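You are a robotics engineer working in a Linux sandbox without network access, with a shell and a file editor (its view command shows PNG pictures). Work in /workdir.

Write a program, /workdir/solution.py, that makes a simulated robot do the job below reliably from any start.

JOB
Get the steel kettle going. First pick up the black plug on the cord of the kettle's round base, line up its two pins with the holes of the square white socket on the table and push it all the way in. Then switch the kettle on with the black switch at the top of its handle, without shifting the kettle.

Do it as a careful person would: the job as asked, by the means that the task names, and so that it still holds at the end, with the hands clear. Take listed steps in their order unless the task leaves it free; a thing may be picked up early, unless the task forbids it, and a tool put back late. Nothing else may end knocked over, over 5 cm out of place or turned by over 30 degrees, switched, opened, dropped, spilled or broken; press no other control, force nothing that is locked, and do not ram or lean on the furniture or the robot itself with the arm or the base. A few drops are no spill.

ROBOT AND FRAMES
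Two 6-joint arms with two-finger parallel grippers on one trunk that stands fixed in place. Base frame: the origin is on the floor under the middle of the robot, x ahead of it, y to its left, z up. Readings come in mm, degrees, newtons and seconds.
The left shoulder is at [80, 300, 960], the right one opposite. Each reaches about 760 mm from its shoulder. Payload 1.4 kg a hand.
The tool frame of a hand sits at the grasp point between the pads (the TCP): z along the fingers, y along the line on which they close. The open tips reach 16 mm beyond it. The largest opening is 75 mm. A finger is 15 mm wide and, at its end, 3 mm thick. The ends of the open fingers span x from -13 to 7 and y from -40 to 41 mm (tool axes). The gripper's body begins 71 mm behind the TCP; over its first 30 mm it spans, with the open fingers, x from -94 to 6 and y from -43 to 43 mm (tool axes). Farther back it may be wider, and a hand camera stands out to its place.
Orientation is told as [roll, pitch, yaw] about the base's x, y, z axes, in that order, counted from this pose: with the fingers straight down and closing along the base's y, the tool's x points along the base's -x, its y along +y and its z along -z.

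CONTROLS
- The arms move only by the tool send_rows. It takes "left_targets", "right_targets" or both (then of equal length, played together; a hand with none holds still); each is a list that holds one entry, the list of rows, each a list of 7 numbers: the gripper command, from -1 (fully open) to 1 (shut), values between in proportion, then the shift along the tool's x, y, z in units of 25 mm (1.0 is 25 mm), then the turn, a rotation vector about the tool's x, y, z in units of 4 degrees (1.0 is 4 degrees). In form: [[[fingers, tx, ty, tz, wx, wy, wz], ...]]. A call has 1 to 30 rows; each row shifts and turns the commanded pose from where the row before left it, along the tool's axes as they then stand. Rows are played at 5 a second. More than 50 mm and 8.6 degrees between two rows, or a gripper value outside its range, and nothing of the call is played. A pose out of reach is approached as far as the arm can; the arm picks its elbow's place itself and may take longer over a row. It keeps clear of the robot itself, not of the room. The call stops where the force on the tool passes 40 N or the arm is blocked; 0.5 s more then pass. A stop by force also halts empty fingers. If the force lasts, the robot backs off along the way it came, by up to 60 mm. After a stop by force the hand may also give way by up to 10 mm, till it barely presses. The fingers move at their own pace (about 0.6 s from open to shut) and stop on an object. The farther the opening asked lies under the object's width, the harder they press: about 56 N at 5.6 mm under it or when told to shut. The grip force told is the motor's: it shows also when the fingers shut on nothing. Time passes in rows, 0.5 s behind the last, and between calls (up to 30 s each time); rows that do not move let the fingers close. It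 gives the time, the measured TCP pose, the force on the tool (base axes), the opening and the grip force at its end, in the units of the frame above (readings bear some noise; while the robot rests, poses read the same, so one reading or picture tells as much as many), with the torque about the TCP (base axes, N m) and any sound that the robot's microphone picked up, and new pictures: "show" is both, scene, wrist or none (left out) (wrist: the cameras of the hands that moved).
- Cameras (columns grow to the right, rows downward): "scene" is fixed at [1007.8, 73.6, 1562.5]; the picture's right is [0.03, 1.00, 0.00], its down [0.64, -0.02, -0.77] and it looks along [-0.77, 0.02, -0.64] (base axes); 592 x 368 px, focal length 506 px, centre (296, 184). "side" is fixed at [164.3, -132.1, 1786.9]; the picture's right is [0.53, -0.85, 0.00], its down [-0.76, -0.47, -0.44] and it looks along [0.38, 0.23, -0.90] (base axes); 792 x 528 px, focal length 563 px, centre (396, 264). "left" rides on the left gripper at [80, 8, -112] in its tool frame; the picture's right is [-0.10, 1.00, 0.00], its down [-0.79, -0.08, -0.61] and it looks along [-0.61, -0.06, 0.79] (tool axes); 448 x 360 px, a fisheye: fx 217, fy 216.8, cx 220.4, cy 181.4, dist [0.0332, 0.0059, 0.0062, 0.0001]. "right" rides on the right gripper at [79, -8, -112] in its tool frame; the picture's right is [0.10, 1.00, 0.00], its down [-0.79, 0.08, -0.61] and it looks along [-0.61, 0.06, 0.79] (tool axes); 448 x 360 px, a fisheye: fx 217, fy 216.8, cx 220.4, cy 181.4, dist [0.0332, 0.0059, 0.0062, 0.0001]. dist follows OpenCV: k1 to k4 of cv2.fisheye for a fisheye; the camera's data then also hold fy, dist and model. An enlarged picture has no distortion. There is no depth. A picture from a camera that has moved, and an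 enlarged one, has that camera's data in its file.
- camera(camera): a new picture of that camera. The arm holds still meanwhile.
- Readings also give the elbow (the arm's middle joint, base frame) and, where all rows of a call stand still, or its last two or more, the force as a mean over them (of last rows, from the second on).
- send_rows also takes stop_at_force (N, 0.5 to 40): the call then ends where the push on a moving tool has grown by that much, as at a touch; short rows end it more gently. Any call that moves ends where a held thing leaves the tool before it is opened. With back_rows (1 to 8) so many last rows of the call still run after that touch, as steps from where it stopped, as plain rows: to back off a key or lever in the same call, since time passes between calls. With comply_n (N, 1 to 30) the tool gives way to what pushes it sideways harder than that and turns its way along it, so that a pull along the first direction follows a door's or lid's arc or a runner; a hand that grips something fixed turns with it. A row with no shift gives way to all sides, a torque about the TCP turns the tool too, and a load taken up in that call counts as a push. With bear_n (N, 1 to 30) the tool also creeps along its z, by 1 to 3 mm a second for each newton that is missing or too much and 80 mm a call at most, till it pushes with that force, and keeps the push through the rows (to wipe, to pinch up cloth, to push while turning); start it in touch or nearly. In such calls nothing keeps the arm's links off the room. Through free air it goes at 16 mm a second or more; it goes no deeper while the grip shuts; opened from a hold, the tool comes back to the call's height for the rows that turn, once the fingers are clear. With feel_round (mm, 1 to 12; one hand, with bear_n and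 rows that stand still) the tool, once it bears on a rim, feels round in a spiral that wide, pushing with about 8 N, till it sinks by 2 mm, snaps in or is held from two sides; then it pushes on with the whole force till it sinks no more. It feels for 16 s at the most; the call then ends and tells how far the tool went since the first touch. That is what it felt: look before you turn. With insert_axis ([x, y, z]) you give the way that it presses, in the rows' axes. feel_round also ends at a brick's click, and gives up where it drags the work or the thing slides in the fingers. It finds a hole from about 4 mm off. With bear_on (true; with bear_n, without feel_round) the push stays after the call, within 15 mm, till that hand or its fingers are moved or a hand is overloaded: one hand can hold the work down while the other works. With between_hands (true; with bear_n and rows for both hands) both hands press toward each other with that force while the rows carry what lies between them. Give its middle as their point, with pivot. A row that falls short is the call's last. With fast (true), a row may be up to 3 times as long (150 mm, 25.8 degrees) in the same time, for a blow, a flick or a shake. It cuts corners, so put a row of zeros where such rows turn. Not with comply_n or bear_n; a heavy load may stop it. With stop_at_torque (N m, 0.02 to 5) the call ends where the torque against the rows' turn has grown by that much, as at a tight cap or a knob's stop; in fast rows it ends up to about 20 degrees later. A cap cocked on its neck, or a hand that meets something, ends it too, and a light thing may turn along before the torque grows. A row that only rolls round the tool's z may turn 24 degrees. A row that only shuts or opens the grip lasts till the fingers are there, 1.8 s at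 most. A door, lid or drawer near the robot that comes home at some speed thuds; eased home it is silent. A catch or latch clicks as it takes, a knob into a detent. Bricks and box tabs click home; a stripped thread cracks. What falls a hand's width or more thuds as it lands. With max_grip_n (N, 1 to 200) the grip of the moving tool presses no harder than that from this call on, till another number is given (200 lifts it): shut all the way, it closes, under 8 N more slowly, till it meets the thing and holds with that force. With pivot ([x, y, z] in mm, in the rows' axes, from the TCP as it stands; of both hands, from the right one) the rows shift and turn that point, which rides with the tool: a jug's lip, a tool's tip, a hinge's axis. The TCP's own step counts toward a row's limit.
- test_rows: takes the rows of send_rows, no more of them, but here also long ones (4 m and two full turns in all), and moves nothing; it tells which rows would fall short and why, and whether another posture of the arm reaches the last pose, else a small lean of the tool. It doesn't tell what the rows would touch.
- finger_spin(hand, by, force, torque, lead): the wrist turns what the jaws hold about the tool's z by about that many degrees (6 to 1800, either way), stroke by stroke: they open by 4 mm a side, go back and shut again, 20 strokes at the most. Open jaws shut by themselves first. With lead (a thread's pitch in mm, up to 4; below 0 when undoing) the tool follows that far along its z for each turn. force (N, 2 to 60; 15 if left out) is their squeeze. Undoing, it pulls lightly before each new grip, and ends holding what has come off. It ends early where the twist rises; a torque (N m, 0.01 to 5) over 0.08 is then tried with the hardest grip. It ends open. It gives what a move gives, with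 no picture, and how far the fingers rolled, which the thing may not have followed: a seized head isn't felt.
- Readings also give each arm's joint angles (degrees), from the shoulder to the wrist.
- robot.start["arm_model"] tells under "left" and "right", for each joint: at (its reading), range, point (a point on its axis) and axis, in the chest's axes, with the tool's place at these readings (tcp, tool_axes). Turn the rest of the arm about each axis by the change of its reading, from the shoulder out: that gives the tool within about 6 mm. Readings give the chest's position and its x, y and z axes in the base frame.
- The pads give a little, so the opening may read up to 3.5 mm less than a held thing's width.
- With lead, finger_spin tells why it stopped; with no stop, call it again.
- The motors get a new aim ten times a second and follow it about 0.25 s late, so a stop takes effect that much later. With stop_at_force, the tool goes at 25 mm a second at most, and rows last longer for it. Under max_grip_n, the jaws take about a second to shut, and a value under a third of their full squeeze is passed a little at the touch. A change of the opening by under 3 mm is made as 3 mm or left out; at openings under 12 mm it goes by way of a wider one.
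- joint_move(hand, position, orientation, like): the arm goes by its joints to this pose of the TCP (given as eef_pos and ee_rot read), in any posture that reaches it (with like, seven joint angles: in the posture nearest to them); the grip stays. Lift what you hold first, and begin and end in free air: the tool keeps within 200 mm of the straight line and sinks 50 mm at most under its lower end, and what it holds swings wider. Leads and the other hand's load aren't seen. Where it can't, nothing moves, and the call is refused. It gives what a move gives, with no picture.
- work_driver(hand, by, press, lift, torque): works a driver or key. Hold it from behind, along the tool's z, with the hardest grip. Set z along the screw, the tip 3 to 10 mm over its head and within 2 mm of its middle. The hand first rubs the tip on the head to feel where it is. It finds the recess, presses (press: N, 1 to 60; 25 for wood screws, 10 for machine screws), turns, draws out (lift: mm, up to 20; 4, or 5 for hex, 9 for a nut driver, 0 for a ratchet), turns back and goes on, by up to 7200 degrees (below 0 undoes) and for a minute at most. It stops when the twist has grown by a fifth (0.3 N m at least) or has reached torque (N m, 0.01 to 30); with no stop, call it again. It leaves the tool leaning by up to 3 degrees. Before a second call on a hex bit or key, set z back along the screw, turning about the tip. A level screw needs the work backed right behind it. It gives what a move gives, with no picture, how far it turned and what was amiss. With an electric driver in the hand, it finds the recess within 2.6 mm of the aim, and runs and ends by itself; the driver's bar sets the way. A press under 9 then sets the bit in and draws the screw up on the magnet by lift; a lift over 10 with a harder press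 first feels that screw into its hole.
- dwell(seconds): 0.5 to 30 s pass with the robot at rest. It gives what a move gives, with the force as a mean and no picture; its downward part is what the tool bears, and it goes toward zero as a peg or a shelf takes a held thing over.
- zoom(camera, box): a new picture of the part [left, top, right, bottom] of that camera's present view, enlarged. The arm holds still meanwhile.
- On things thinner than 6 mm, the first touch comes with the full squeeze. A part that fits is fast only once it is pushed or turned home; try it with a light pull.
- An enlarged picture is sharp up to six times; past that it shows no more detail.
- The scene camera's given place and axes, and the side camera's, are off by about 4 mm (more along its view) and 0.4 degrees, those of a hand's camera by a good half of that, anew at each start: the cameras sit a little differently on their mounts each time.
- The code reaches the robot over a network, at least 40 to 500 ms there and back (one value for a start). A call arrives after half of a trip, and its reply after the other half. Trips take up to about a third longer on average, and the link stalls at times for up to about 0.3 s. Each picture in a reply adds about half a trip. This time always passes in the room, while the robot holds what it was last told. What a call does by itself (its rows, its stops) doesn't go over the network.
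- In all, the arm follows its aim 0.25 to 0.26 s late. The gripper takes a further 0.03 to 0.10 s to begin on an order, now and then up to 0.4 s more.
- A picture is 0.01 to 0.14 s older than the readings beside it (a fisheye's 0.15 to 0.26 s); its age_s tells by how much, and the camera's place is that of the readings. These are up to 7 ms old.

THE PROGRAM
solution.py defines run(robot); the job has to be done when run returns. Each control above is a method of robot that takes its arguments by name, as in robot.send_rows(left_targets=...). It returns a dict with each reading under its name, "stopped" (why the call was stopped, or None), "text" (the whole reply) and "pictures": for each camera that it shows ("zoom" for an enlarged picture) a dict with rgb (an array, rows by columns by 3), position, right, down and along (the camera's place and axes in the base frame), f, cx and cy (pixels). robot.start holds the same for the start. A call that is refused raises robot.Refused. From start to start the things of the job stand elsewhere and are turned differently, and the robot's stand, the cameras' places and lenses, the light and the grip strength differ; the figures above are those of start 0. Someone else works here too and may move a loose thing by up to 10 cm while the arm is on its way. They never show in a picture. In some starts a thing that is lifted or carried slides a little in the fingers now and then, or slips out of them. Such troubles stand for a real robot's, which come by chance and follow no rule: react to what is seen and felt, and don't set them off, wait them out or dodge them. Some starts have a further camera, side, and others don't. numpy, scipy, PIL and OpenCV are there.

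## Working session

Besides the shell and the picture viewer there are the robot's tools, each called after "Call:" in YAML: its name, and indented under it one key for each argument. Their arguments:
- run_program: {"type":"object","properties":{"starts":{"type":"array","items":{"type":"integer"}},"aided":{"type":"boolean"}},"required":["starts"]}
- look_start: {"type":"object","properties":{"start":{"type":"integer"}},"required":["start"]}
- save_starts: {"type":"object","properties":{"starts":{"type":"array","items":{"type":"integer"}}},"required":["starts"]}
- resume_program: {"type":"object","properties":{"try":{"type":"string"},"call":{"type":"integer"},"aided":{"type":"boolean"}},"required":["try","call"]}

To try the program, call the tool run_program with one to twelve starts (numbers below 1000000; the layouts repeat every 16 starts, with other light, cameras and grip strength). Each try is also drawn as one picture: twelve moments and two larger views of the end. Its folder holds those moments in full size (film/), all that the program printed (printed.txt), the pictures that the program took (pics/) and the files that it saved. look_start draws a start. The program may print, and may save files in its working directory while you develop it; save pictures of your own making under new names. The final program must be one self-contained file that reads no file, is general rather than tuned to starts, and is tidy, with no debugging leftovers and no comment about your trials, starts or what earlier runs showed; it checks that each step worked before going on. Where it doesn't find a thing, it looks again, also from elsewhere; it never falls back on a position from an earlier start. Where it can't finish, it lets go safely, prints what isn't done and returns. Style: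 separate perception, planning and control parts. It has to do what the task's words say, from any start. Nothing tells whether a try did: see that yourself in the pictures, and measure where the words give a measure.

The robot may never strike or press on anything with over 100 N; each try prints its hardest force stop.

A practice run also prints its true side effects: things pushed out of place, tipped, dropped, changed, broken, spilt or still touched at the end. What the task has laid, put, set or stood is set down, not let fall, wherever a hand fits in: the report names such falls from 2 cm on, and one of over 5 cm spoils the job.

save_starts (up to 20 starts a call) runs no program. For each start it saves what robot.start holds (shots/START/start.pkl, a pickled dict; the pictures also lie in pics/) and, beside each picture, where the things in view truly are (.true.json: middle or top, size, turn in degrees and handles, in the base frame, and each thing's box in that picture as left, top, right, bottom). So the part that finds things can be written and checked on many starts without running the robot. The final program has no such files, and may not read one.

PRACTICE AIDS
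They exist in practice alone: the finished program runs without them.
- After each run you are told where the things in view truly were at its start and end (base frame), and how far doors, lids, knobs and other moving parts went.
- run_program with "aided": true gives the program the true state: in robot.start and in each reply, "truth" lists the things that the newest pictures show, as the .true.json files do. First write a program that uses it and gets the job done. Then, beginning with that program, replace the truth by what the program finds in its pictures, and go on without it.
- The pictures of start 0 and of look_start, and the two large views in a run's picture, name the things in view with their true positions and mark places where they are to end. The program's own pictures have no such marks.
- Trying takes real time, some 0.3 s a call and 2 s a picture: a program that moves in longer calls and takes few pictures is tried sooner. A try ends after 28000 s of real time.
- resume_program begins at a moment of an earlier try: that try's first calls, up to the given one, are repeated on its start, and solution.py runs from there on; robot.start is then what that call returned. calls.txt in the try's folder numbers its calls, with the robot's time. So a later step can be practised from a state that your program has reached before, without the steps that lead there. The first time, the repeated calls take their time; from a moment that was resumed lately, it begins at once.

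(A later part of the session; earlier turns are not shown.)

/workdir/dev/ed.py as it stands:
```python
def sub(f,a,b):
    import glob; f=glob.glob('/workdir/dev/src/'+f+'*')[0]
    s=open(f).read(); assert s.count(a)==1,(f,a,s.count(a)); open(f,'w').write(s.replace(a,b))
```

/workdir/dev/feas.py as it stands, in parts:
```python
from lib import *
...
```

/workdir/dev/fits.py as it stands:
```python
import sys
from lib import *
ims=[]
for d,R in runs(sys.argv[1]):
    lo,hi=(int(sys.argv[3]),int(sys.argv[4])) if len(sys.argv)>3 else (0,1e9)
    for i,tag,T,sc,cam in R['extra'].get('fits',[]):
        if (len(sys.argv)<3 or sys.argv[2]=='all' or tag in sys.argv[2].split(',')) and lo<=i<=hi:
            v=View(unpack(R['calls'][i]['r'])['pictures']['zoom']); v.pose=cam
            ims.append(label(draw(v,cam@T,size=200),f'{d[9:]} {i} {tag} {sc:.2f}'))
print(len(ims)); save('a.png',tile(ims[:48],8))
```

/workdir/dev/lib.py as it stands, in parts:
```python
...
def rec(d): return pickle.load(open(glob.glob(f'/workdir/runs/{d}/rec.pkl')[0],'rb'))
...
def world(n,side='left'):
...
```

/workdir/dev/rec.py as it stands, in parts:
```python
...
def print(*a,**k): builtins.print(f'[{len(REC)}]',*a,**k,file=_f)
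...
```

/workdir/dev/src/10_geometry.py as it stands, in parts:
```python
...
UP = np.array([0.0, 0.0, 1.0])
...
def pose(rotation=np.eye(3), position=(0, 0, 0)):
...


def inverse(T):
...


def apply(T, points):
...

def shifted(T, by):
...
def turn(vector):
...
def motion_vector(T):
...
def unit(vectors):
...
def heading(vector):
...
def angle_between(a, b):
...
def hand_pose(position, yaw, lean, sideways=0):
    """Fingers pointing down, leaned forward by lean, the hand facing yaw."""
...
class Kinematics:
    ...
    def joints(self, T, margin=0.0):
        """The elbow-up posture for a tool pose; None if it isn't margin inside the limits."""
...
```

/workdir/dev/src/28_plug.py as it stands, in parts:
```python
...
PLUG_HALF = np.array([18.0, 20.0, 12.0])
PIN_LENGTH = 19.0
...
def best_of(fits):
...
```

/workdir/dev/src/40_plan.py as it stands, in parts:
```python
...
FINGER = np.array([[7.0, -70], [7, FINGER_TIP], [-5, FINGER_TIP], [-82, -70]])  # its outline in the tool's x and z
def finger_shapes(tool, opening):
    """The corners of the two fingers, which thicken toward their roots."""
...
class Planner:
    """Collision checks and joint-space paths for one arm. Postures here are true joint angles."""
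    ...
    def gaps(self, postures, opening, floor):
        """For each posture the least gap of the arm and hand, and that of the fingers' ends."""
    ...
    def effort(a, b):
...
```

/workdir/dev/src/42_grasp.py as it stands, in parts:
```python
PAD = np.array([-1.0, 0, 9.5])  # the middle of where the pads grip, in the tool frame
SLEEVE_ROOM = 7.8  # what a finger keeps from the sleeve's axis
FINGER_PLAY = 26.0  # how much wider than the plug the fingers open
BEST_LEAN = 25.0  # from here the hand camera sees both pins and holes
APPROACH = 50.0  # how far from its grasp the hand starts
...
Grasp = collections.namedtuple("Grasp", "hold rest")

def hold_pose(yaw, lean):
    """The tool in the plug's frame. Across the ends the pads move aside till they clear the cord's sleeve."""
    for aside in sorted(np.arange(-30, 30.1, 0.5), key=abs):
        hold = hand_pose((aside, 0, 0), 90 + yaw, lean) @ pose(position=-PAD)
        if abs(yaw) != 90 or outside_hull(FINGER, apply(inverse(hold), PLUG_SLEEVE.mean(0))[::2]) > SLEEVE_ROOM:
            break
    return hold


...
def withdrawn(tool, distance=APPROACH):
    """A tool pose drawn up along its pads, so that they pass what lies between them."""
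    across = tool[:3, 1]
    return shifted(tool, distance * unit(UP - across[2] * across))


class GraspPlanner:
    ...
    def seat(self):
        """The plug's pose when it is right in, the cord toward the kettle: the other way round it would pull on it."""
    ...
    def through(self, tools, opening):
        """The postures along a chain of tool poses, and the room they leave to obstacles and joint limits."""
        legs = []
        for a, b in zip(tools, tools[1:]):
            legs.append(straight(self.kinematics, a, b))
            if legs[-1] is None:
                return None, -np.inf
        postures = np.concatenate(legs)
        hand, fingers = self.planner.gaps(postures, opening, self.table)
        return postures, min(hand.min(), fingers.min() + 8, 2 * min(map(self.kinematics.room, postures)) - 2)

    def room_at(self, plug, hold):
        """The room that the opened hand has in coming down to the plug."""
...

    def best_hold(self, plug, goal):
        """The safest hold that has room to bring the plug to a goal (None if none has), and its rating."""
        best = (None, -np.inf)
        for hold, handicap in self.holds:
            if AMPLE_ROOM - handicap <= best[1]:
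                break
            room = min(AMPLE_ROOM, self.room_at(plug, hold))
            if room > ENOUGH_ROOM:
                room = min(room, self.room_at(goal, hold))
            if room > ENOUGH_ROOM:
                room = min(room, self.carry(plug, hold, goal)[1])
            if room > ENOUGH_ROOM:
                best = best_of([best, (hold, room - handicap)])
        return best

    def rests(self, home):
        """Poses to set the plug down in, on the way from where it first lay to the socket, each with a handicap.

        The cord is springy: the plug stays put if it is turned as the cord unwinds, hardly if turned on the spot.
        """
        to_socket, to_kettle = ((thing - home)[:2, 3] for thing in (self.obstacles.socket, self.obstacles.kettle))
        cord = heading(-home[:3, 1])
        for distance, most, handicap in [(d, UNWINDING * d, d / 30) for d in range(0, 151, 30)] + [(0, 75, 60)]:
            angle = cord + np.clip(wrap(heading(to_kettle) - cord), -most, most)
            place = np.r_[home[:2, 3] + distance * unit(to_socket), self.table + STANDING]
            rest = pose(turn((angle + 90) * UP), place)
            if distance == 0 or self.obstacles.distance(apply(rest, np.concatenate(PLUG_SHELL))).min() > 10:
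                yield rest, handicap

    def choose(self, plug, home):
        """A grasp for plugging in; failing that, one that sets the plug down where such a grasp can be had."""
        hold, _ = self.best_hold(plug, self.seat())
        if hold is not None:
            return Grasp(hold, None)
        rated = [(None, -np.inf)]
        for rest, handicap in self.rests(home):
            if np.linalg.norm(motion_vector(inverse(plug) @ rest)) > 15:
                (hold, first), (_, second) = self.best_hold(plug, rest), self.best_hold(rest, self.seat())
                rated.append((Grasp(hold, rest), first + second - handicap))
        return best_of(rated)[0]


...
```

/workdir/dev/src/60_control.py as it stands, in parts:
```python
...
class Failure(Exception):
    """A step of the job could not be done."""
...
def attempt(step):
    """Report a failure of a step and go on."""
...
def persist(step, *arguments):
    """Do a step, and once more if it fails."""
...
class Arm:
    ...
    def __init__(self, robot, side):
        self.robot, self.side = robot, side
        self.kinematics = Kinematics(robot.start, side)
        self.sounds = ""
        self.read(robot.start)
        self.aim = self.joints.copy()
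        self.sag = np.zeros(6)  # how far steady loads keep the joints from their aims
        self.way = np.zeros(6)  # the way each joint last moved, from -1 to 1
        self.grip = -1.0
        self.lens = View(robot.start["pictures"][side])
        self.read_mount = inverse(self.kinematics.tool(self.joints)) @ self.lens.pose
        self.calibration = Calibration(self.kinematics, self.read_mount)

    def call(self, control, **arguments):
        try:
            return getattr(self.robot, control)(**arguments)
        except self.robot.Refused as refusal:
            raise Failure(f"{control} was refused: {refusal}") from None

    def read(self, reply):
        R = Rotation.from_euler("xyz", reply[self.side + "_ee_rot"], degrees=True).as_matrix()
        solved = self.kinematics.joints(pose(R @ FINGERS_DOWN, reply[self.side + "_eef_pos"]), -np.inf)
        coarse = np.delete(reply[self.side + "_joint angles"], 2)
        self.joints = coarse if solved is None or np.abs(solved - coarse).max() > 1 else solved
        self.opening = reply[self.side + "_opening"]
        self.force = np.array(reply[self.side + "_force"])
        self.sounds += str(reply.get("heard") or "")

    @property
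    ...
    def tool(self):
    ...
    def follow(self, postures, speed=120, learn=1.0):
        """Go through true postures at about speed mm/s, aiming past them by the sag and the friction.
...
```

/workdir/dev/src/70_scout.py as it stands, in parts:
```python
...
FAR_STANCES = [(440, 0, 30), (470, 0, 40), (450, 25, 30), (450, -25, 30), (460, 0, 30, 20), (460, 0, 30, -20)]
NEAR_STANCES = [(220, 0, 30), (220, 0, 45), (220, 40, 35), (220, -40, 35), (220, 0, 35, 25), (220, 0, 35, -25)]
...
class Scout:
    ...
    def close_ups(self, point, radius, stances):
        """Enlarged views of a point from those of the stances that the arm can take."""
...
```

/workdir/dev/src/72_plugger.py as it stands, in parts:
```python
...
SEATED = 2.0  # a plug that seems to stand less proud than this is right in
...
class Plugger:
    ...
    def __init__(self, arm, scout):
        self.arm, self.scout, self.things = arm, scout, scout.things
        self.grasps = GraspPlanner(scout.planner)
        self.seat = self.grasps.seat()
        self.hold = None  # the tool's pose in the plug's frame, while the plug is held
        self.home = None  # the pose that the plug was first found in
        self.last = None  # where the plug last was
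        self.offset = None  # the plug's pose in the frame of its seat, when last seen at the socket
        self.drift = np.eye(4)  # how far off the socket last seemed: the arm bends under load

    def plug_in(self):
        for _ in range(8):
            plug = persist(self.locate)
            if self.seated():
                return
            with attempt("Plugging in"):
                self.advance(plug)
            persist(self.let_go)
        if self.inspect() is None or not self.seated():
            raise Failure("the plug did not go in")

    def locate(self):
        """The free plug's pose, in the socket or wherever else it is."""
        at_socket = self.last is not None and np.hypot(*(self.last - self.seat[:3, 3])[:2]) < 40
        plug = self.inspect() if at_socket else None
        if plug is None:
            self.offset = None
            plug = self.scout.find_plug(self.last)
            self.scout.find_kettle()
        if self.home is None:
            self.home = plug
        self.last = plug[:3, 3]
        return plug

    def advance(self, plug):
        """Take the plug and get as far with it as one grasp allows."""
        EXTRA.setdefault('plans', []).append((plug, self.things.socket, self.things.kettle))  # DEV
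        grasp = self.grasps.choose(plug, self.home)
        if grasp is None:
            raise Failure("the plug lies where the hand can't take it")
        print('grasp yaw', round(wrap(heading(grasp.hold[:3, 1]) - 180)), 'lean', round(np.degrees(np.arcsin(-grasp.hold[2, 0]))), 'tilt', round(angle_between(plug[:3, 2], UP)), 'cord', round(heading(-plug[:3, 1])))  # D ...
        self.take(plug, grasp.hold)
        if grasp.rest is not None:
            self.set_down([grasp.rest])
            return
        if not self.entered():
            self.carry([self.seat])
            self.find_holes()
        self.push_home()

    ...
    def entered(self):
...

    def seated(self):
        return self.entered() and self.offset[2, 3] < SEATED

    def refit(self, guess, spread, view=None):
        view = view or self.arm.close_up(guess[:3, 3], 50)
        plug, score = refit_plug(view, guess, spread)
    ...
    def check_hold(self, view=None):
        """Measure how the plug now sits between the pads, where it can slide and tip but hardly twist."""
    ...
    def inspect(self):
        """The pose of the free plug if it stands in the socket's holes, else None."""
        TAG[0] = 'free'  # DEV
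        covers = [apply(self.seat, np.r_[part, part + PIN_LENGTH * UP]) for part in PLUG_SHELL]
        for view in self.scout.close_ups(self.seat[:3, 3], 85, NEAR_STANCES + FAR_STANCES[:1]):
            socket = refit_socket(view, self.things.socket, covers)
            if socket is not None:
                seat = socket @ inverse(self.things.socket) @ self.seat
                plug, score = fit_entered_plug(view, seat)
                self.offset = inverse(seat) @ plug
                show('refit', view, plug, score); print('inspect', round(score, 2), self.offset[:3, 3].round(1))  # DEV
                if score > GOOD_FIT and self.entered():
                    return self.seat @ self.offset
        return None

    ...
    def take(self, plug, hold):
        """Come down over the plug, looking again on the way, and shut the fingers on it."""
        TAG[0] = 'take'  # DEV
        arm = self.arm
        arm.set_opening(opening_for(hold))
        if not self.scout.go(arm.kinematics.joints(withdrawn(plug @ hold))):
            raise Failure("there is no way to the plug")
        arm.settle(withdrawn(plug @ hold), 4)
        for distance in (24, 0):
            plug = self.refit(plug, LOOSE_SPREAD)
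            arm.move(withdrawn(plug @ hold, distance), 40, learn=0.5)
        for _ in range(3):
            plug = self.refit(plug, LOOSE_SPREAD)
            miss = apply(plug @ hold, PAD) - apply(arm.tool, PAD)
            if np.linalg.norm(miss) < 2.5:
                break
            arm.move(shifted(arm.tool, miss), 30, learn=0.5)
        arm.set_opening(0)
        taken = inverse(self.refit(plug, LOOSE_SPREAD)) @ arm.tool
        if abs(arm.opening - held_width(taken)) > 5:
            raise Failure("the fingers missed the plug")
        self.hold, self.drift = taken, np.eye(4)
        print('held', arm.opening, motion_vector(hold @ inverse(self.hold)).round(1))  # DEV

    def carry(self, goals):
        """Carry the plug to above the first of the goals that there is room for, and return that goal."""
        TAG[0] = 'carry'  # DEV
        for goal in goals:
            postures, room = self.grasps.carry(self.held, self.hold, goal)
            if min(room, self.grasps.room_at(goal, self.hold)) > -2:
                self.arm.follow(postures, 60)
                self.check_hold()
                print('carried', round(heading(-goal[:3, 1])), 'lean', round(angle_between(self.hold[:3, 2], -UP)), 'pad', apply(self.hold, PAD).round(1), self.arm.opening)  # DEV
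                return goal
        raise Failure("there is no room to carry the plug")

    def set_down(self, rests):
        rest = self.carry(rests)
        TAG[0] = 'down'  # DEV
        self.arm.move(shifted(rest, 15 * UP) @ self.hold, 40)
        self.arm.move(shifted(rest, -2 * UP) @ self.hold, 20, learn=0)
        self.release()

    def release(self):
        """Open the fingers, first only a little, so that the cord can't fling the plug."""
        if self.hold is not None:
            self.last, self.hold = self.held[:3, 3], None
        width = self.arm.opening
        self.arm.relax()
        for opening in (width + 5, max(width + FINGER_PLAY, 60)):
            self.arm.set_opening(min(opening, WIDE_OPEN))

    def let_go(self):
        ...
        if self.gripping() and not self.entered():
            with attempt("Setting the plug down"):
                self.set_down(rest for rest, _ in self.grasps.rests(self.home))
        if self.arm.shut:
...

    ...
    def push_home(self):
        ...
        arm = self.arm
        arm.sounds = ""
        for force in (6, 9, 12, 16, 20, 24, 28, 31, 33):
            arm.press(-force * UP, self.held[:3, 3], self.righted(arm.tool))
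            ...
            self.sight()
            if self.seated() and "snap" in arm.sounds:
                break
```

View /workdir/out/a.png

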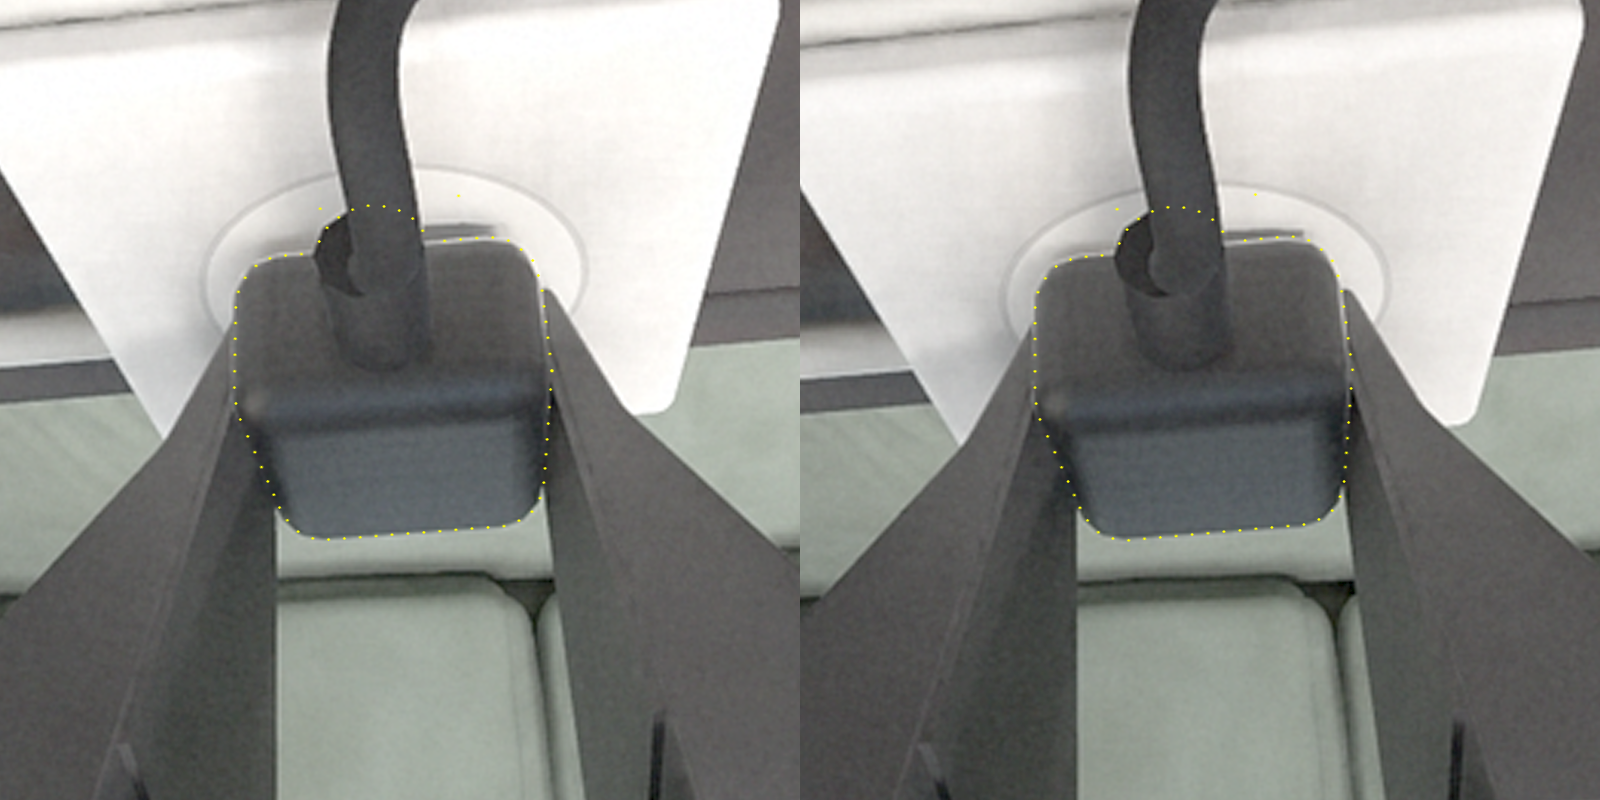

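```bash
cd /workdir/dev && grep -vE "lid|mark|socket share" ../runs/020_start224/log.txt | cut -c1-210 | sed -n 3,75p; python fits.py '020_*224' plug,take,carry,peck
```

```text
[28]    tile [409.59 101.09 753.68] T
[30]    plug 0.92 [423.2  164.48 753.08] [ 3.28 -0.5  33.54]  {'centre': [430.0, 157.0, 741.0], 'yaw': 32.0, 'tilt': 1}
[32]    plug 0.94 [423.57 162.95 752.63] [-1.1  -2.77 31.85]  {'centre': [430.0, 157.0, 741.0], 'yaw': 32.0, 'tilt': 1}
[38] grasp yaw -48 lean 33 tilt 2 cord -57
[41]    refit 0.97 [420.88 163.83 752.55] [-0.1  -1.41 31.74] [-2.1  1.4 -0.3 -1.2  0.2 -0.9] {'centre': [430.0, 157.0, 741.0], 'yaw': 32.0, 'tilt': 1}
[43]    refit 0.94 [421.95 165.19 752.56] [ 0.64 -0.7  31.97] [ 1.6  0.6 -0.   0.7  0.7  0.2] {'centre': [430.0, 157.0, 741.0], 'yaw': 32.0, 'tilt': 1}
[45]    refit 0.92 [421.85 164.6  752.01] [ 0.22 -0.34 31.35] [-0.4 -0.5 -0.5 -0.4  0.4 -0.6] {'centre': [430.0, 157.0, 741.0], 'yaw': 32.0, 'tilt': 1}
[47]    refit 0.9 [422.75 164.86 752.46] [ 0.29 -0.37 32.02] [ 0.9 -0.2  0.4  0.1 -0.   0.7] {'centre': [430.0, 157.0, 741.0], 'yaw': 32.0, 'tilt': 1}
[47] held 52.7 [ 0.3 -0.1 -0.3 -0.3  0.6  0.4]
[49] NOTE stopped in row 16 (left hand): the held thing left the tool; the commanded pose is now the measured one ['stopped in row 16 (left hand): the held thing left the tool; the commanded pose is now the mea
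[49] Plugging in broke off: stopped in row 16 (left hand): the held thing left the tool; the commanded pose is now the measured one.
[60]    tile [467.01  34.74 753.68] T
[62]    plug 0.92 [481.42  85.82 751.91] [ 15.58  32.82 -62.56]  {'centre': [485.0, 85.0, 743.0], 'yaw': -61.0, 'tilt': 39}
[64]    plug 0.88 [480.47  87.71 752.43] [ 13.41  37.19 -62.91]  {'centre': [485.0, 85.0, 743.0], 'yaw': -61.0, 'tilt': 39}
[70] grasp yaw 0 lean 36 tilt 38 cord -161
[71] Plugging in broke off: there is no way to the plug.
[77]    tile [480.94  86.77 753.68] T
[79]    plug 0.92 [478.98  82.88 749.52] [ 14.66  33.1  -63.61]  {'centre': [485.0, 85.0, 743.0], 'yaw': -61.0, 'tilt': 39}
[81]    plug 0.87 [480.22  87.74 752.77] [ 12.89  37.79 -63.03]  {'centre': [485.0, 85.0, 743.0], 'yaw': -61.0, 'tilt': 39}
[87] grasp yaw 0 lean 36 tilt 38 cord -161
[88] Plugging in broke off: there is no way to the plug.
[94]    tile [479.6   85.31 753.68] T
[96]    plug 0.93 [479.06  82.5  750.28] [ 14.94  32.45 -63.41]  {'centre': [485.0, 85.0, 743.0], 'yaw': -61.0, 'tilt': 39}
[98]    plug 0.87 [481.04  87.94 750.94] [ 16.45  34.66 -61.5 ]  {'centre': [485.0, 85.0, 743.0], 'yaw': -61.0, 'tilt': 39}
[104] grasp yaw 0 lean 33 tilt 37 cord -161
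[105] Plugging in broke off: there is no way to the plug.
[111]    tile [480.05  85.22 753.68] T
[113]    plug 0.94 [480.    82.9  750.21] [ 15.15  31.61 -63.56]  {'centre': [485.0, 85.0, 743.0], 'yaw': -61.0, 'tilt': 39}
[115]    plug 0.84 [480.52  88.01 751.58] [ 15.73  35.06 -61.75]  {'centre': [485.0, 85.0, 743.0], 'yaw': -61.0, 'tilt': 39}
[121] grasp yaw 0 lean 33 tilt 36 cord -161
[129]    refit 0.51 [481.21  83.7  749.02] [  0.64  35.77 -60.  ] [  2.7  -0.1  -0.5 -16.3   2.7   1.8] {'centre': [485.0, 85.0, 743.0], 'yaw': -61.0, 'tilt': 39}
[129] Plugging in broke off: the plug isn't where it should be.
[134]    tile [480.26  85.46 753.68] T
[136]    plug 0.85 [479.69 102.99 753.2 ] [ -0.74   5.78 -65.29]  {'centre': [483.0, 99.0, 743.0], 'yaw': -61.0, 'tilt': 18}
[138]    plug 0.92 [479.35 105.03 753.36] [  6.26  14.82 -61.  ]  {'centre': [483.0, 99.0, 743.0], 'yaw': -61.0, 'tilt': 18}
[144] grasp yaw 0 lean 24 tilt 11 cord -154
[147]    refit 0.9 [477.47 101.67 754.81] [  2.8   15.49 -62.18] [ 0.9 -2.8  1.9 -0.1  5.2  0.8] {'centre': [483.0, 99.0, 743.0], 'yaw': -61.0, 'tilt': 18}
[149]    refit 0.96 [476.86 101.53 754.94] [  6.46  16.55 -61.22] [-0.2 -0.6  0.1  3.4  1.1  0.8] {'centre': [483.0, 99.0, 743.0], 'yaw': -61.0, 'tilt': 18}
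[151]    refit 0.95 [477.36 101.01 754.72] [  6.38  16.88 -61.2 ] [ 0.7  0.2 -0.  -0.1  0.3 -0. ] {'centre': [483.0, 99.0, 743.0], 'yaw': -61.0, 'tilt': 18}
[153]    refit 0.93 [477.37 100.42 754.82] [  6.87  16.55 -61.24] [ 0.5 -0.2  0.3  0.5 -0.3 -0. ] {'centre': [484.0, 99.0, 743.0], 'yaw': -61.0, 'tilt': 18}
[153] held 35.3 [ 0.3  0.3  0.4  0.2 -0.3 -0.2]
[156]    refit 0.95 [493.28 -58.01 805.46] [  -0.08    1.36 -133.99] [-0.2 -0.3  0.1  3.   0.1  0.3] {'centre': [500.0, -60.0, 791.0], 'yaw': -134.0, 'tilt': 2}
[156] carried 135 lean 21 pad [-0.   0.  -0.5] 35.3
[158]    refit 0.93 [493.17 -74.1  803.66] [   5.47   -0.23 -135.54] [ 0.3 -0.4 -2.4  5.8  0.  -0.2] {'centre': [497.0, -68.0, 785.0], 'yaw': -135.0, 'tilt': 4}
[158]    sight [-3.8 -8.9  7.1] [ 4.6 -0.   0.3] F [-1.  2.  0.]
[158] Plugging in broke off: a straight move is out of reach.
[158] Setting the plug down broke off: there is no room to carry the plug.
[169]    refit 0.22 [498.33 -75.28 774.24] [  -3.12    0.36 -134.5 ]  {'centre': [451.0, -30.0, 744.0], 'yaw': -68.0, 'tilt': 90}
[169] inspect 0.22 [-0.1  0.2  0.9]
[171]    refit 0.1 [500.21 -75.13 767.92] [   1.     -0.89 -134.43]  {'centre': [451.0, -30.0, 744.0], 'yaw': -68.0, 'tilt': 90}
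[171] inspect 0.1 [ 0.1 -0.  -5.5]
[173]    refit 0.33 [498.91 -73.73 776.26] [   0.92   -1.3  -135.81]  {'centre': [451.0, -30.0, 744.0], 'yaw': -68.0, 'tilt': 90}
[173] inspect 0.33 [-0.3  0.2  3.3]
[175]    refit 0.22 [498.2  -73.88 778.1 ] [  -1.33   -1.44 -135.16]  {'centre': [451.0, -30.0, 744.0], 'yaw': -68.0, 'tilt': 90}
[175] inspect 0.22 [-0.3  0.3  6.8]
[177]    refit 0.23 [498.53 -73.74 765.87] [   0.76    0.53 -132.87]  {'centre': [451.0, -30.0, 744.0], 'yaw': -68.0, 'tilt': 90}
[177] inspect 0.23 [ 0.1 -0.3 -6.2]
[179]    refit 0.21 [497.64 -73.62 772.54] [  -2.06   -0.38 -135.02]  {'centre': [451.0, -30.0, 744.0], 'yaw': -68.0, 'tilt': 90}
[179] inspect 0.21 [ 0.1 -0.2  0.6]
[181]    tile [493.17 -74.1  753.68] T
[183]    plug 0.63 [ 397.68 -160.85  756.82] [ -1.64   1.51 -52.71]  {'centre': [451.0, -30.0, 744.0], 'yaw': -68.0, 'tilt': 90}
[185]    plug 0.88 [438.87 -28.35 745.13] [ 86.88  69.83 -72.22]  {'centre': [451.0, -30.0, 744.0], 'yaw': -68.0, 'tilt': 90}
[187]    plug 0.89 [440.24 -27.32 745.71] [ 81.4   68.36 -77.98]  {'centre': [451.0, -30.0, 744.0], 'yaw': -68.0, 'tilt': 90}
[193] grasp yaw -90 lean 45 tilt 88 cord 111
[197]    refit 0.91 [437.15 -30.99 745.81] [ 91.97  71.19 -66.02] [ 0.5  2.1  3.4 -0.7  3.2 -2. ] {'centre': [451.0, -30.0, 744.0], 'yaw': -68.0, 'tilt': 90}
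[199]    refit 0.93 [436.83 -31.15 747.94] [ 99.66  68.99 -57.39] [-2.   0.7  0.3 -0.4  3.1  1.9] {'centre': [451.0, -30.0, 744.0], 'yaw': -68.0, 'tilt': 90}
[201]    refit 0.92 [436.16 -30.14 746.85] [ 92.29  71.65 -66.1 ] [ 0.6 -1.5  0.3  0.8 -3.2 -2.3] {'centre': [451.0, -30.0, 744.0], 'yaw': -68.0, 'tilt': 90}
[203]    refit 0.92 [437.14 -29.35 746.59] [ 91.28  70.57 -67.16] [ 0.1 -0.4 -1.2 -0.  -0.3  1.1] {'centre': [451.0, -30.0, 744.0], 'yaw': -68.0, 'tilt': 90}
[205]    refit 0.88 [437.39 -29.39 746.1 ] [ 92.26  70.98 -65.81] [ 0.5 -0.  -0.2 -0.3  0.4 -0.4] {'centre': [451.0, -30.0, 744.0], 'yaw': -68.0, 'tilt': 90}
[208]    refit 0.58 [433.49 -32.88 754.26] [ 99.65  73.62 -65.23] [-7.2  4.3  4.8  6.8 -0.1 -2.6] {'centre': [455.0, -35.0, 738.0], 'yaw': -136.0, 'tilt': 90}
[208] Plugging in broke off: the plug isn't where it should be.
[219]    tile [439.55 -27.83 753.68] T
[221]    plug 0.66 [ 452.11 -116.66  749.06] [ -11.68   -3.65 -136.62]  {'centre': [460.0, -21.0, 743.0], 'yaw': -53.0, 'tilt': 90}
45
```

View /workdir/out/a.png

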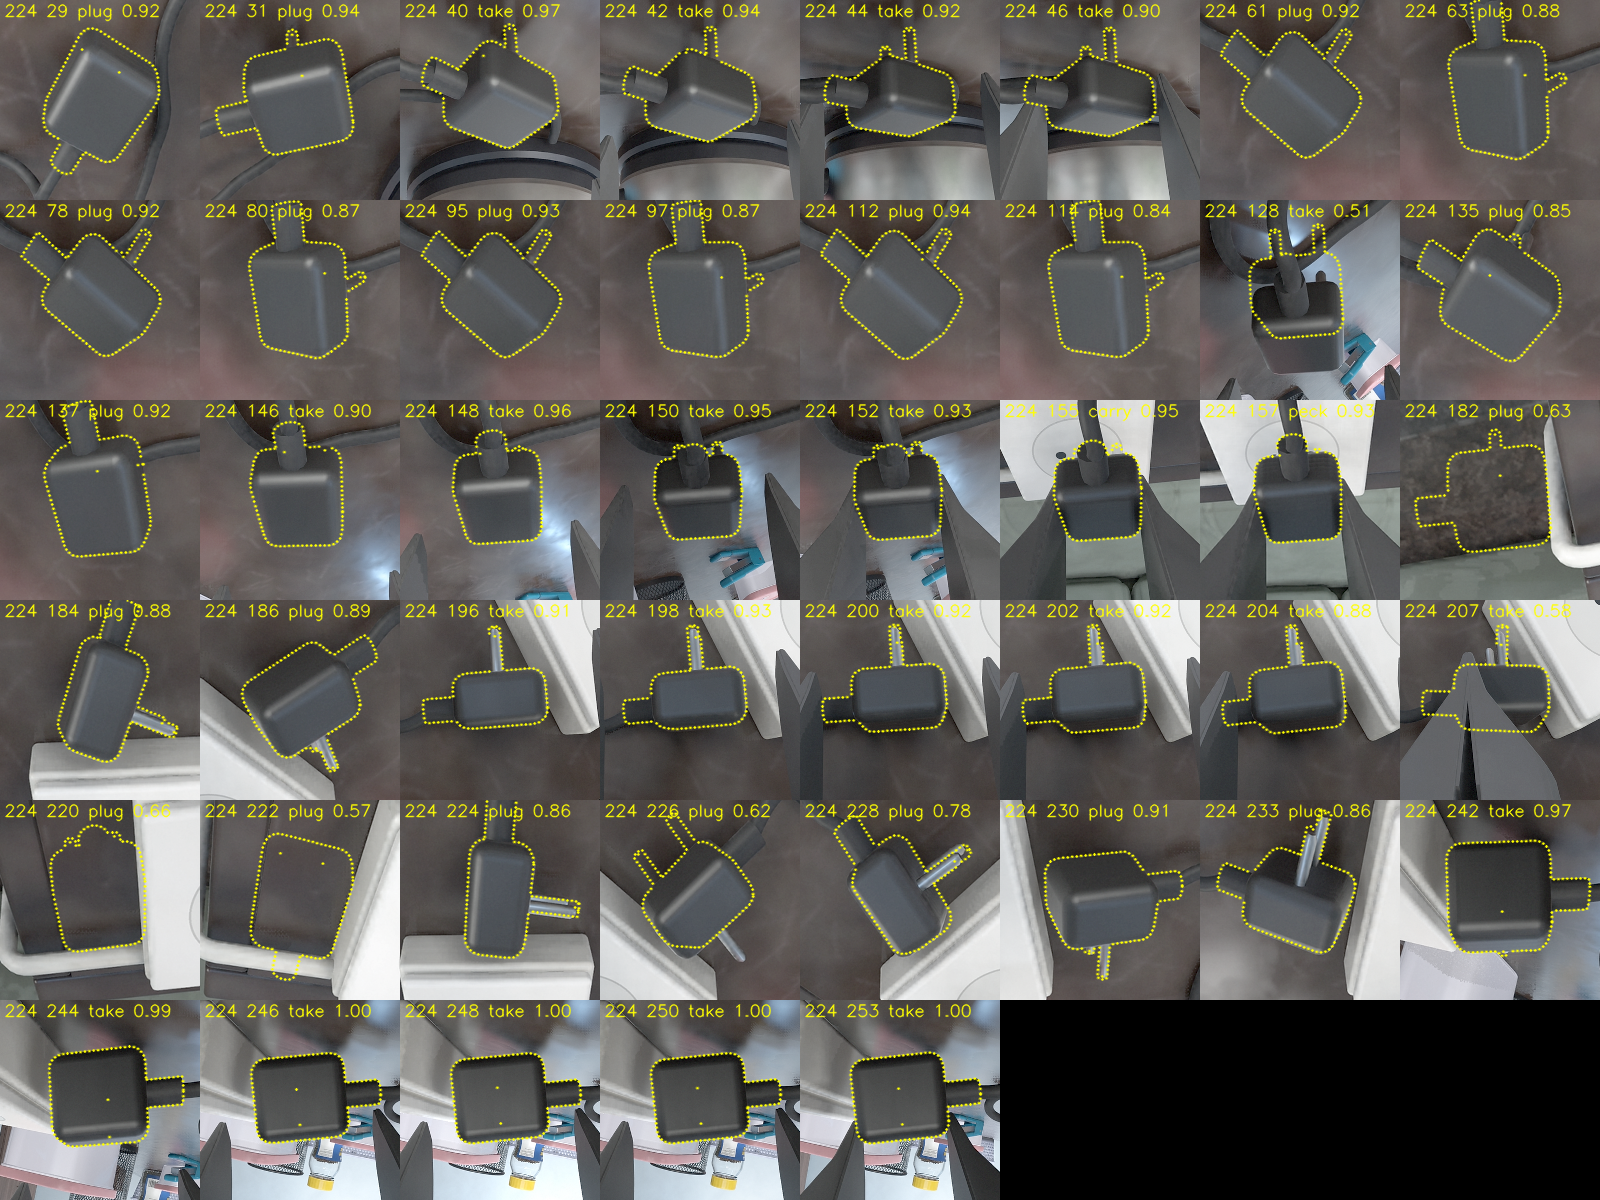

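```bash
cd /workdir/dev && cat > t.py <<'E'
from lib import *
R=rec('020_*224')
for i in range(119,130):
    c=R['calls'][i]; r=c['r']; print(i,c['name'],c['who'][-4:],len(c['kw'].get('left_targets',[[]])[0]),r.get('left_eef_pos'),r.get('left_ee_rot'),r.get('left_force'))
K,obs,pl,gp,P=world(0); K.offsets=R['extra']['offsets']
for plug,S,Kt in R['extra']['plans'][1:5]:
    obs.socket,obs.kettle=S,Kt; pl.floor=gp.table+75
    g=gp.choose(plug,R['extra']['plans'][0][0]); q=K.joints(withdrawn(plug@g.hold)); 
    print(q,K.joints(plug@g.hold),gp.room_at(plug,g.hold),gp.room_at(gp.seat(),g.hold), None if q is None else (pl.gaps(q,60,pl.floor)))
print(K.limits.T)
for yaw in (90,-90):
  for lean in range(-45,46,9):
    H=hold_pose(yaw,lean); F=apply(H,np.c_[FINGER[:,0],np.zeros(4),FINGER[:,1]])[:,::2].astype(np.float32)
    a,_=cv2.intersectConvexConvex(F,np.array([[-18,-12],[18,-12],[18,12],[-18,12]],np.float32))
    print(yaw,lean,apply(H,PAD)[0].round(1),round(a),end=' | ')
  print()
E
python t.py
```

```text
119 send_rows ['go', 'follow', 'play', 'call'] 14 [441.3, 279.8, 1067.5] [-4.4, -27.6, 40.6] [-3.6, 1.2, -3.7]
120 zoom ['measure_kettle', 'close_ups', 'close_up', 'call'] 0 None None None
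121 send_rows ['take', 'set_opening', 'play', 'call'] 3 [441.3, 279.7, 1067.6] [-4.4, -27.6, 40.6] [-3.3, 0.8, -2.1]
122 send_rows ['go', 'follow', 'play', 'call'] 15 [488.2, 46.2, 782.5] [39.3, -40.3, 0.9] [4.1, -2.7, -2.0]
123 send_rows ['move', 'follow', 'play', 'call'] 4 [483.1, 50.5, 772.9] [41.2, -39.2, -0.3] [5.1, -5.3, -3.6]
124 send_rows ['move', 'follow', 'play', 'call'] 5 [485.8, 48.4, 779.7] [41.5, -39.6, -1.0] [-4.3, 3.3, 1.4]
125 send_rows ['move', 'follow', 'play', 'call'] 4 [486.9, 48.8, 782.5] [40.4, -40.1, 0.2] [6.0, -5.6, -2.6]
126 send_rows ['move', 'follow', 'play', 'call'] 4 [481.6, 51.6, 769.7] [42.1, -38.6, -1.1] [-3.4, 4.3, 1.3]
127 send_rows ['move', 'follow', 'play', 'call'] 6 [486.5, 48.4, 779.5] [40.9, -39.7, -0.3] [-4.3, 2.9, 2.6]
128 zoom ['take', 'refit', 'close_up', 'call'] 0 None None None
129 send_rows ['relax', 'press', 'play', 'call'] 5 [482.0, 53.3, 768.5] [42.2, -38.5, -1.0] [4.3, -4.9, -3.0]
None [ 42.86  72.86  52.72  63.28 148.19  58.16] 11.435551176783072 14.562973605458978 None
None [ 43.    73.42  51.69  64.21 147.78  57.99] 10.621117865088802 14.562973605458978 None
None [ 42.49  72.93  51.76  64.23 146.16  59.24] 10.922728098683372 14.491073677699546 None
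[ 43.43  83.98  19.26  86.76 145.73  60.72] [ 42.38  72.47  52.44  63.57 145.9   58.89] 11.443687647024174 14.491073677699546 (array([-13.63]), array([-28.09]))
[[-148.  -88.    2.  -88.    2. -118.]
 [ 173.  118.  175.   88.  178.  118.]]
90 -45 -20.0 68 | 90 -36 -18.0 110 | 90 -27 -17.0 137 | 90 -18 -16.0 164 | 90 -9 -16.0 174 | 90 0 -16.0 185 | 90 9 -16.5 190 | 90 18 -17.5 189 | 90 27 16.5 178 | 90 36 15.5 187 | 90 45 15.5 179 | 
-90 -45 20.0 68 | -90 -36 18.0 110 | -90 -27 17.0 137 | -90 -18 16.0 164 | -90 -9 16.0 174 | -90 0 16.0 185 | -90 9 16.5 190 | -90 18 17.5 189 | -90 27 -16.5 178 | -90 36 -15.5 187 | -90 45 -15.5 179 | 
```

```bash
cd /workdir/dev && cp -r src src_020 && python - <<'E'
from ed import *
sub('42','''def hold_pose(yaw, lean):
    """The tool in the plug's frame. Across the ends the pads move aside till they clear the cord's sleeve."""
    for aside in sorted(np.arange(-30, 30.1, 0.5), key=abs):
        hold = hand_pose((aside, 0, 0), 90 + yaw, lean) @ pose(position=-PAD)
''','''def hold_pose(yaw, lean):
    """The tool in the plug's frame. Across the ends the pads move aside till they clear the cord's sleeve."""
    centred = hand_pose((0, 0, 0), 90 + yaw, lean) @ pose(position=-PAD)
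    height = TIP_ROOM - PLUG_HALF[2] - np.concatenate(finger_shapes(centred, 0))[:, 2].min()
    for aside in sorted(np.arange(-30, 30.1, 0.5), key=abs):
        hold = shifted(centred, (aside, 0, height))
''')
sub('42','''SLEEVE_ROOM = 7.8  # what a finger keeps from the sleeve's axis
''','''SLEEVE_ROOM = 7.8  # what a finger keeps from the sleeve's axis
TIP_ROOM = 4.5  # what the tips keep from the plug's underside, and so from the socket's face
''')
sub('42','''    """A tool pose drawn up along its pads, so that they pass what lies between them."""
    across = tool[:3, 1]
    return shifted(tool, distance * unit(UP - across[2] * across))
''','''    """A tool pose drawn back along the middle of its tapering fingers, so that they brush nothing."""
    return tool @ pose(position=-distance * turn([0, 21, 0]) @ UP)
''')
sub('42','''        for a, b in zip(tools, tools[1:]):
            legs.append''','''        for a, b in zip(tools[:1] + tools, tools):
            legs.append''')
sub('42','''    def best_hold(self, plug, goal):''','''    def forgiving(self, goal, hold):
        """Whether a goal stays within reach should the plug tip a little between the pads."""
        above = shifted(goal, (PIN_LENGTH + 10) * UP) @ hold
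        return all(self.kinematics.joints(above @ pose(turn([0, angle, 0]))) is not None for angle in (-14, 14))

    def best_hold(self, plug, goal):''')
sub('42','''                best = best_of([best, (hold, room - handicap)])''','''                best = best_of([best, (hold, room - handicap - (0 if self.forgiving(goal, hold) else 6))])''')
sub('42','''    def rests(self, home):
        """Poses to set the plug down in, on the way from where it first lay to the socket, each with a handicap.
''','''    def rests(self, home):
        """Poses to set the plug down in, on the way from where it first lay to the socket, and how well each serves.
''')
sub('42','''                yield rest, handicap
''','''                yield rest, self.best_hold(rest, self.seat())[1] - handicap
''')
sub('42','''        for rest, handicap in self.rests(home):
            if np.linalg.norm(motion_vector(inverse(plug) @ rest)) > 15:
                (hold, first), (_, second) = self.best_hold(plug, rest), self.best_hold(rest, self.seat())
                rated.append((Grasp(hold, rest), first + second - handicap))
''','''        for rest, worth in self.rests(home):
            if np.linalg.norm(motion_vector(inverse(plug) @ rest)) > 15:
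                hold, rating = self.best_hold(plug, rest)
                rated.append((Grasp(hold, rest), rating + max(worth, -200)))
''')
# sounds from every reply
sub('60','''            return getattr(self.robot, control)(**arguments)
        except self.robot.Refused as refusal:
            raise Failure(f"{control} was refused: {refusal}") from None
''','''            reply = getattr(self.robot, control)(**arguments)
        except self.robot.Refused as refusal:
            raise Failure(f"{control} was refused: {refusal}") from None
        self.sounds += str(reply.get("heard") or "")
        return reply
''')
sub('60','''        self.force = np.array(reply[self.side + "_force"])
        self.sounds += str(reply.get("heard") or "")
''','''        self.force = np.array(reply[self.side + "_force"])  # DEV
''')
sub('60','''        self.sounds = ""
''','''        self.sounds = ""  # all that the microphone has picked up
''')
sub('72','''        for _ in range(8):
            plug = persist(self.locate)
            if self.seated():
                return
            with attempt("Plugging in"):
                self.advance(plug)
            persist(self.let_go)
        if self.inspect() is None or not self.seated():
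            raise Failure("the plug did not go in")
''','''        plug = self.home = persist(self.locate)
        for _ in range(12):
            with attempt("Plugging in"):
                self.advance(plug)
            persist(self.let_go)
            plug = persist(self.locate)
            if self.seated():
                return
        raise Failure("the plug did not go in")
''')
sub('72','''        if self.home is None:
            self.home = plug
''','')
sub('72','''    def seated(self):
        return self.entered() and self.offset[2, 3] < SEATED
''','''    def seated(self):
        """Whether the plug looks right in, and has been heard to snap or won't go any further."""
        snapped = self.arm.sounds.rfind("snap") > self.arm.sounds.rfind("pop")
        return self.entered() and self.offset[2, 3] < SEATED and (snapped or self.full_pushes > 2)
''')
sub('72','''        self.drift = np.eye(4)  # how far off the socket last seemed: the arm bends under load
''','''        self.drift = np.eye(4)  # how far off the socket last seemed: the arm bends under load
        self.trail = []  # the postures that the held plug has been carried through
        self.full_pushes = 0
''')
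sub('72','''        arm.sounds = ""
''','')
sub('72','''            if self.seated() and "snap" in arm.sounds:
                break
''','''            if self.seated():
                return
        self.full_pushes += 1
''')
sub('72','''            self.set_down([grasp.rest])
            return
        if not self.entered():
            self.carry([self.seat])
''','''            self.set_down(grasp.rest)
            return
        if not self.entered():
            self.carry(self.seat)
''')
sub('72','''        self.hold, self.drift = taken, np.eye(4)
''','''        self.hold, self.drift, self.trail = taken, np.eye(4), []
''')
sub('72','if np.linalg.norm(miss) < 2.5:','if np.linalg.norm(miss) < 2:')
s=open('src/72_plugger.py').read()
a=s.index('    def carry(self, goals):'); b=s.index("        TAG[0] = 'down'")
s=s[:a]+'''    def way_to(self, goal):
        """The postures that carry the held plug to above a goal, or None if there is no room."""
        postures, room = self.grasps.carry(self.held, self.hold, goal)
        return postures if min(room, self.grasps.room_at(goal, self.hold)) > -2 else None

    def carry(self, goal):
        TAG[0] = 'carry'  # DEV
        postures = self.way_to(goal)
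        if postures is None:
            raise Failure("there is no room to carry the plug")
        self.trail += list(postures)
        self.arm.follow(postures, 60)
        self.check_hold()
        print('carried', round(heading(-goal[:3, 1])), 'lean', round(angle_between(self.hold[:3, 2], -UP)), 'pad', apply(self.hold, PAD).round(1), self.arm.opening)  # DEV

    def set_down(self, rest):
        self.carry(rest)
'''+s[b:]
s=s.replace('''    def release(self):''','''    def put_back(self):
        """Set the held plug down. While there is no room for that, it goes back the way it came."""
        rests = [rest for rest, _ in sorted(self.grasps.rests(self.home), key=lambda entry: -entry[1])]
        behind = np.argmin([Planner.effort(self.arm.posture, q) for q in self.trail] or [0])
        while True:
            rest = next((rest for rest in rests if self.way_to(rest) is not None), None)
            if rest is not None:
                self.set_down(rest)
            if rest is not None or behind == 0:
                return
            behind = max(behind - 2, 0)
            self.arm.follow([self.trail[behind]], 40, learn=0.5)

    def release(self):''')
s=s.replace('''self.set_down(rest for rest, _ in self.grasps.rests(self.home))''','self.put_back()')
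s=s.replace('''        for view in self.scout.close_ups(self.seat[:3, 3], 85, NEAR_STANCES + FAR_STANCES[:1]):''','''        for view in itertools.islice(self.scout.close_ups(self.seat[:3, 3], 85, NEAR_STANCES + FAR_STANCES), 3):''')
open('src/72_plugger.py','w').write(s)
E
(python feas.py 5 0 1 2 3 4 5 6 7 > /tmp/a.txt &  python feas.py 5 8 9 10 11 12 13 14 15 > /tmp/b.txt; wait); cat /tmp/a.txt /tmp/b.txt; cat x1.py | head -40
```

```text
0 -48/33:15 -48/36:15 -48/33:21 -48/36:15 -48/33:24 0.4
1 0/6:9 48/24:15 0/6:14 0/6:14 48/24:18 0.2
2 0/24:34 0/24:33 0/24:34 0/24:33 0/24:34 0.2
3 -90/21:18 -90/24:19 -90/24:26 -90/24:24 -90/24:31 0.3
4 -48/27:16 -48/27:22 -48/27:32 -48/27:24 -48/27:27 0.3
5 -180/24:35 R90 -180/24:35 R150 -180/24:35 R120 -180/24:32 R120 -180/24:32 R90 2.5
6 48/30:15 48/30:16 48/30:12 48/30:7 48/30:13 0.5
7 0/27:9 55/45:5 0/15:13 0/15:11 48/45:7 0.4
8 0/21:17 0/15:9 0/21:15 0/24:17 0/18:14 0.3
9 0/36:19 0/36:15 0/36:13 0/36:17 0/33:15 0.2
10 0/27:13 0/24:20 0/27:14 0/27:6 0/24:16 0.2
11 0/33:17 0/36:17 0/36:14 0/36:18 0/30:15 0.3
12 0/27:22 0/27:22 0/27:19 0/27:17 0/27:16 0.2
13 0/24:35 0/24:35 0/24:35 0/24:32 0/24:32 0.2
14 -180/24:35 R60 -180/24:34 R120 -180/24:35 R120 -180/24:32 R120 -180/24:34 R120 1.6
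15 90/24:22 90/24:21 90/24:19 90/24:28 90/24:31 0.3

def run(robot):
    arm = Arm(robot, "left")
    scout = Scout(arm, Planner(arm.kinematics, Obstacles(robot.start["right_eef_pos"])))
    scout.rise(); scout.find_socket(); scout.calibrate(FAR_STANCES); scout.find_kettle(); scout.calibrate(NEAR_STANCES)
    P=Plugger(arm,scout); home=plug=P.locate(); G=P.grasps; t0=truth('kettle base plug')
    seating=[e for e in G.holds if G.room_at(P.seat,e[0])>ENOUGH_ROOM]
    for d,a in (((0,-50),15),((35,-45),22),((0,-85),28),((55,-70),35),((80,-100),50),((20,-130),50)):
        rest=shifted(G.moved(home,0,a),(*d,0)); hold=G.best_hold(plug,rest,G.holds)
        if hold is None: print('RESULT no hold',d); continue
        try: P.take(plug,hold); P.set_down([rest])
        except Failure as f: print('RESULT',f)
        P.let_go(); plug=scout.find_plug(P.last)
        H=G.best_hold(plug,P.seat,seating)
        print('RESULT',d,a,'->',(plug-home)[:3,3].round(),round(wrap(heading(plug[:3,1])-heading(home[:3,1]))),'roll,pitch',Rotation.from_matrix(plug[:3,:3]).as_euler('yxz',degrees=True)[:2].round(),'direct',None if H is None else (round(wrap(heading(H[:3,1])-180)),round(np.degrees(np.arcsin(-H[2,0])))))
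```

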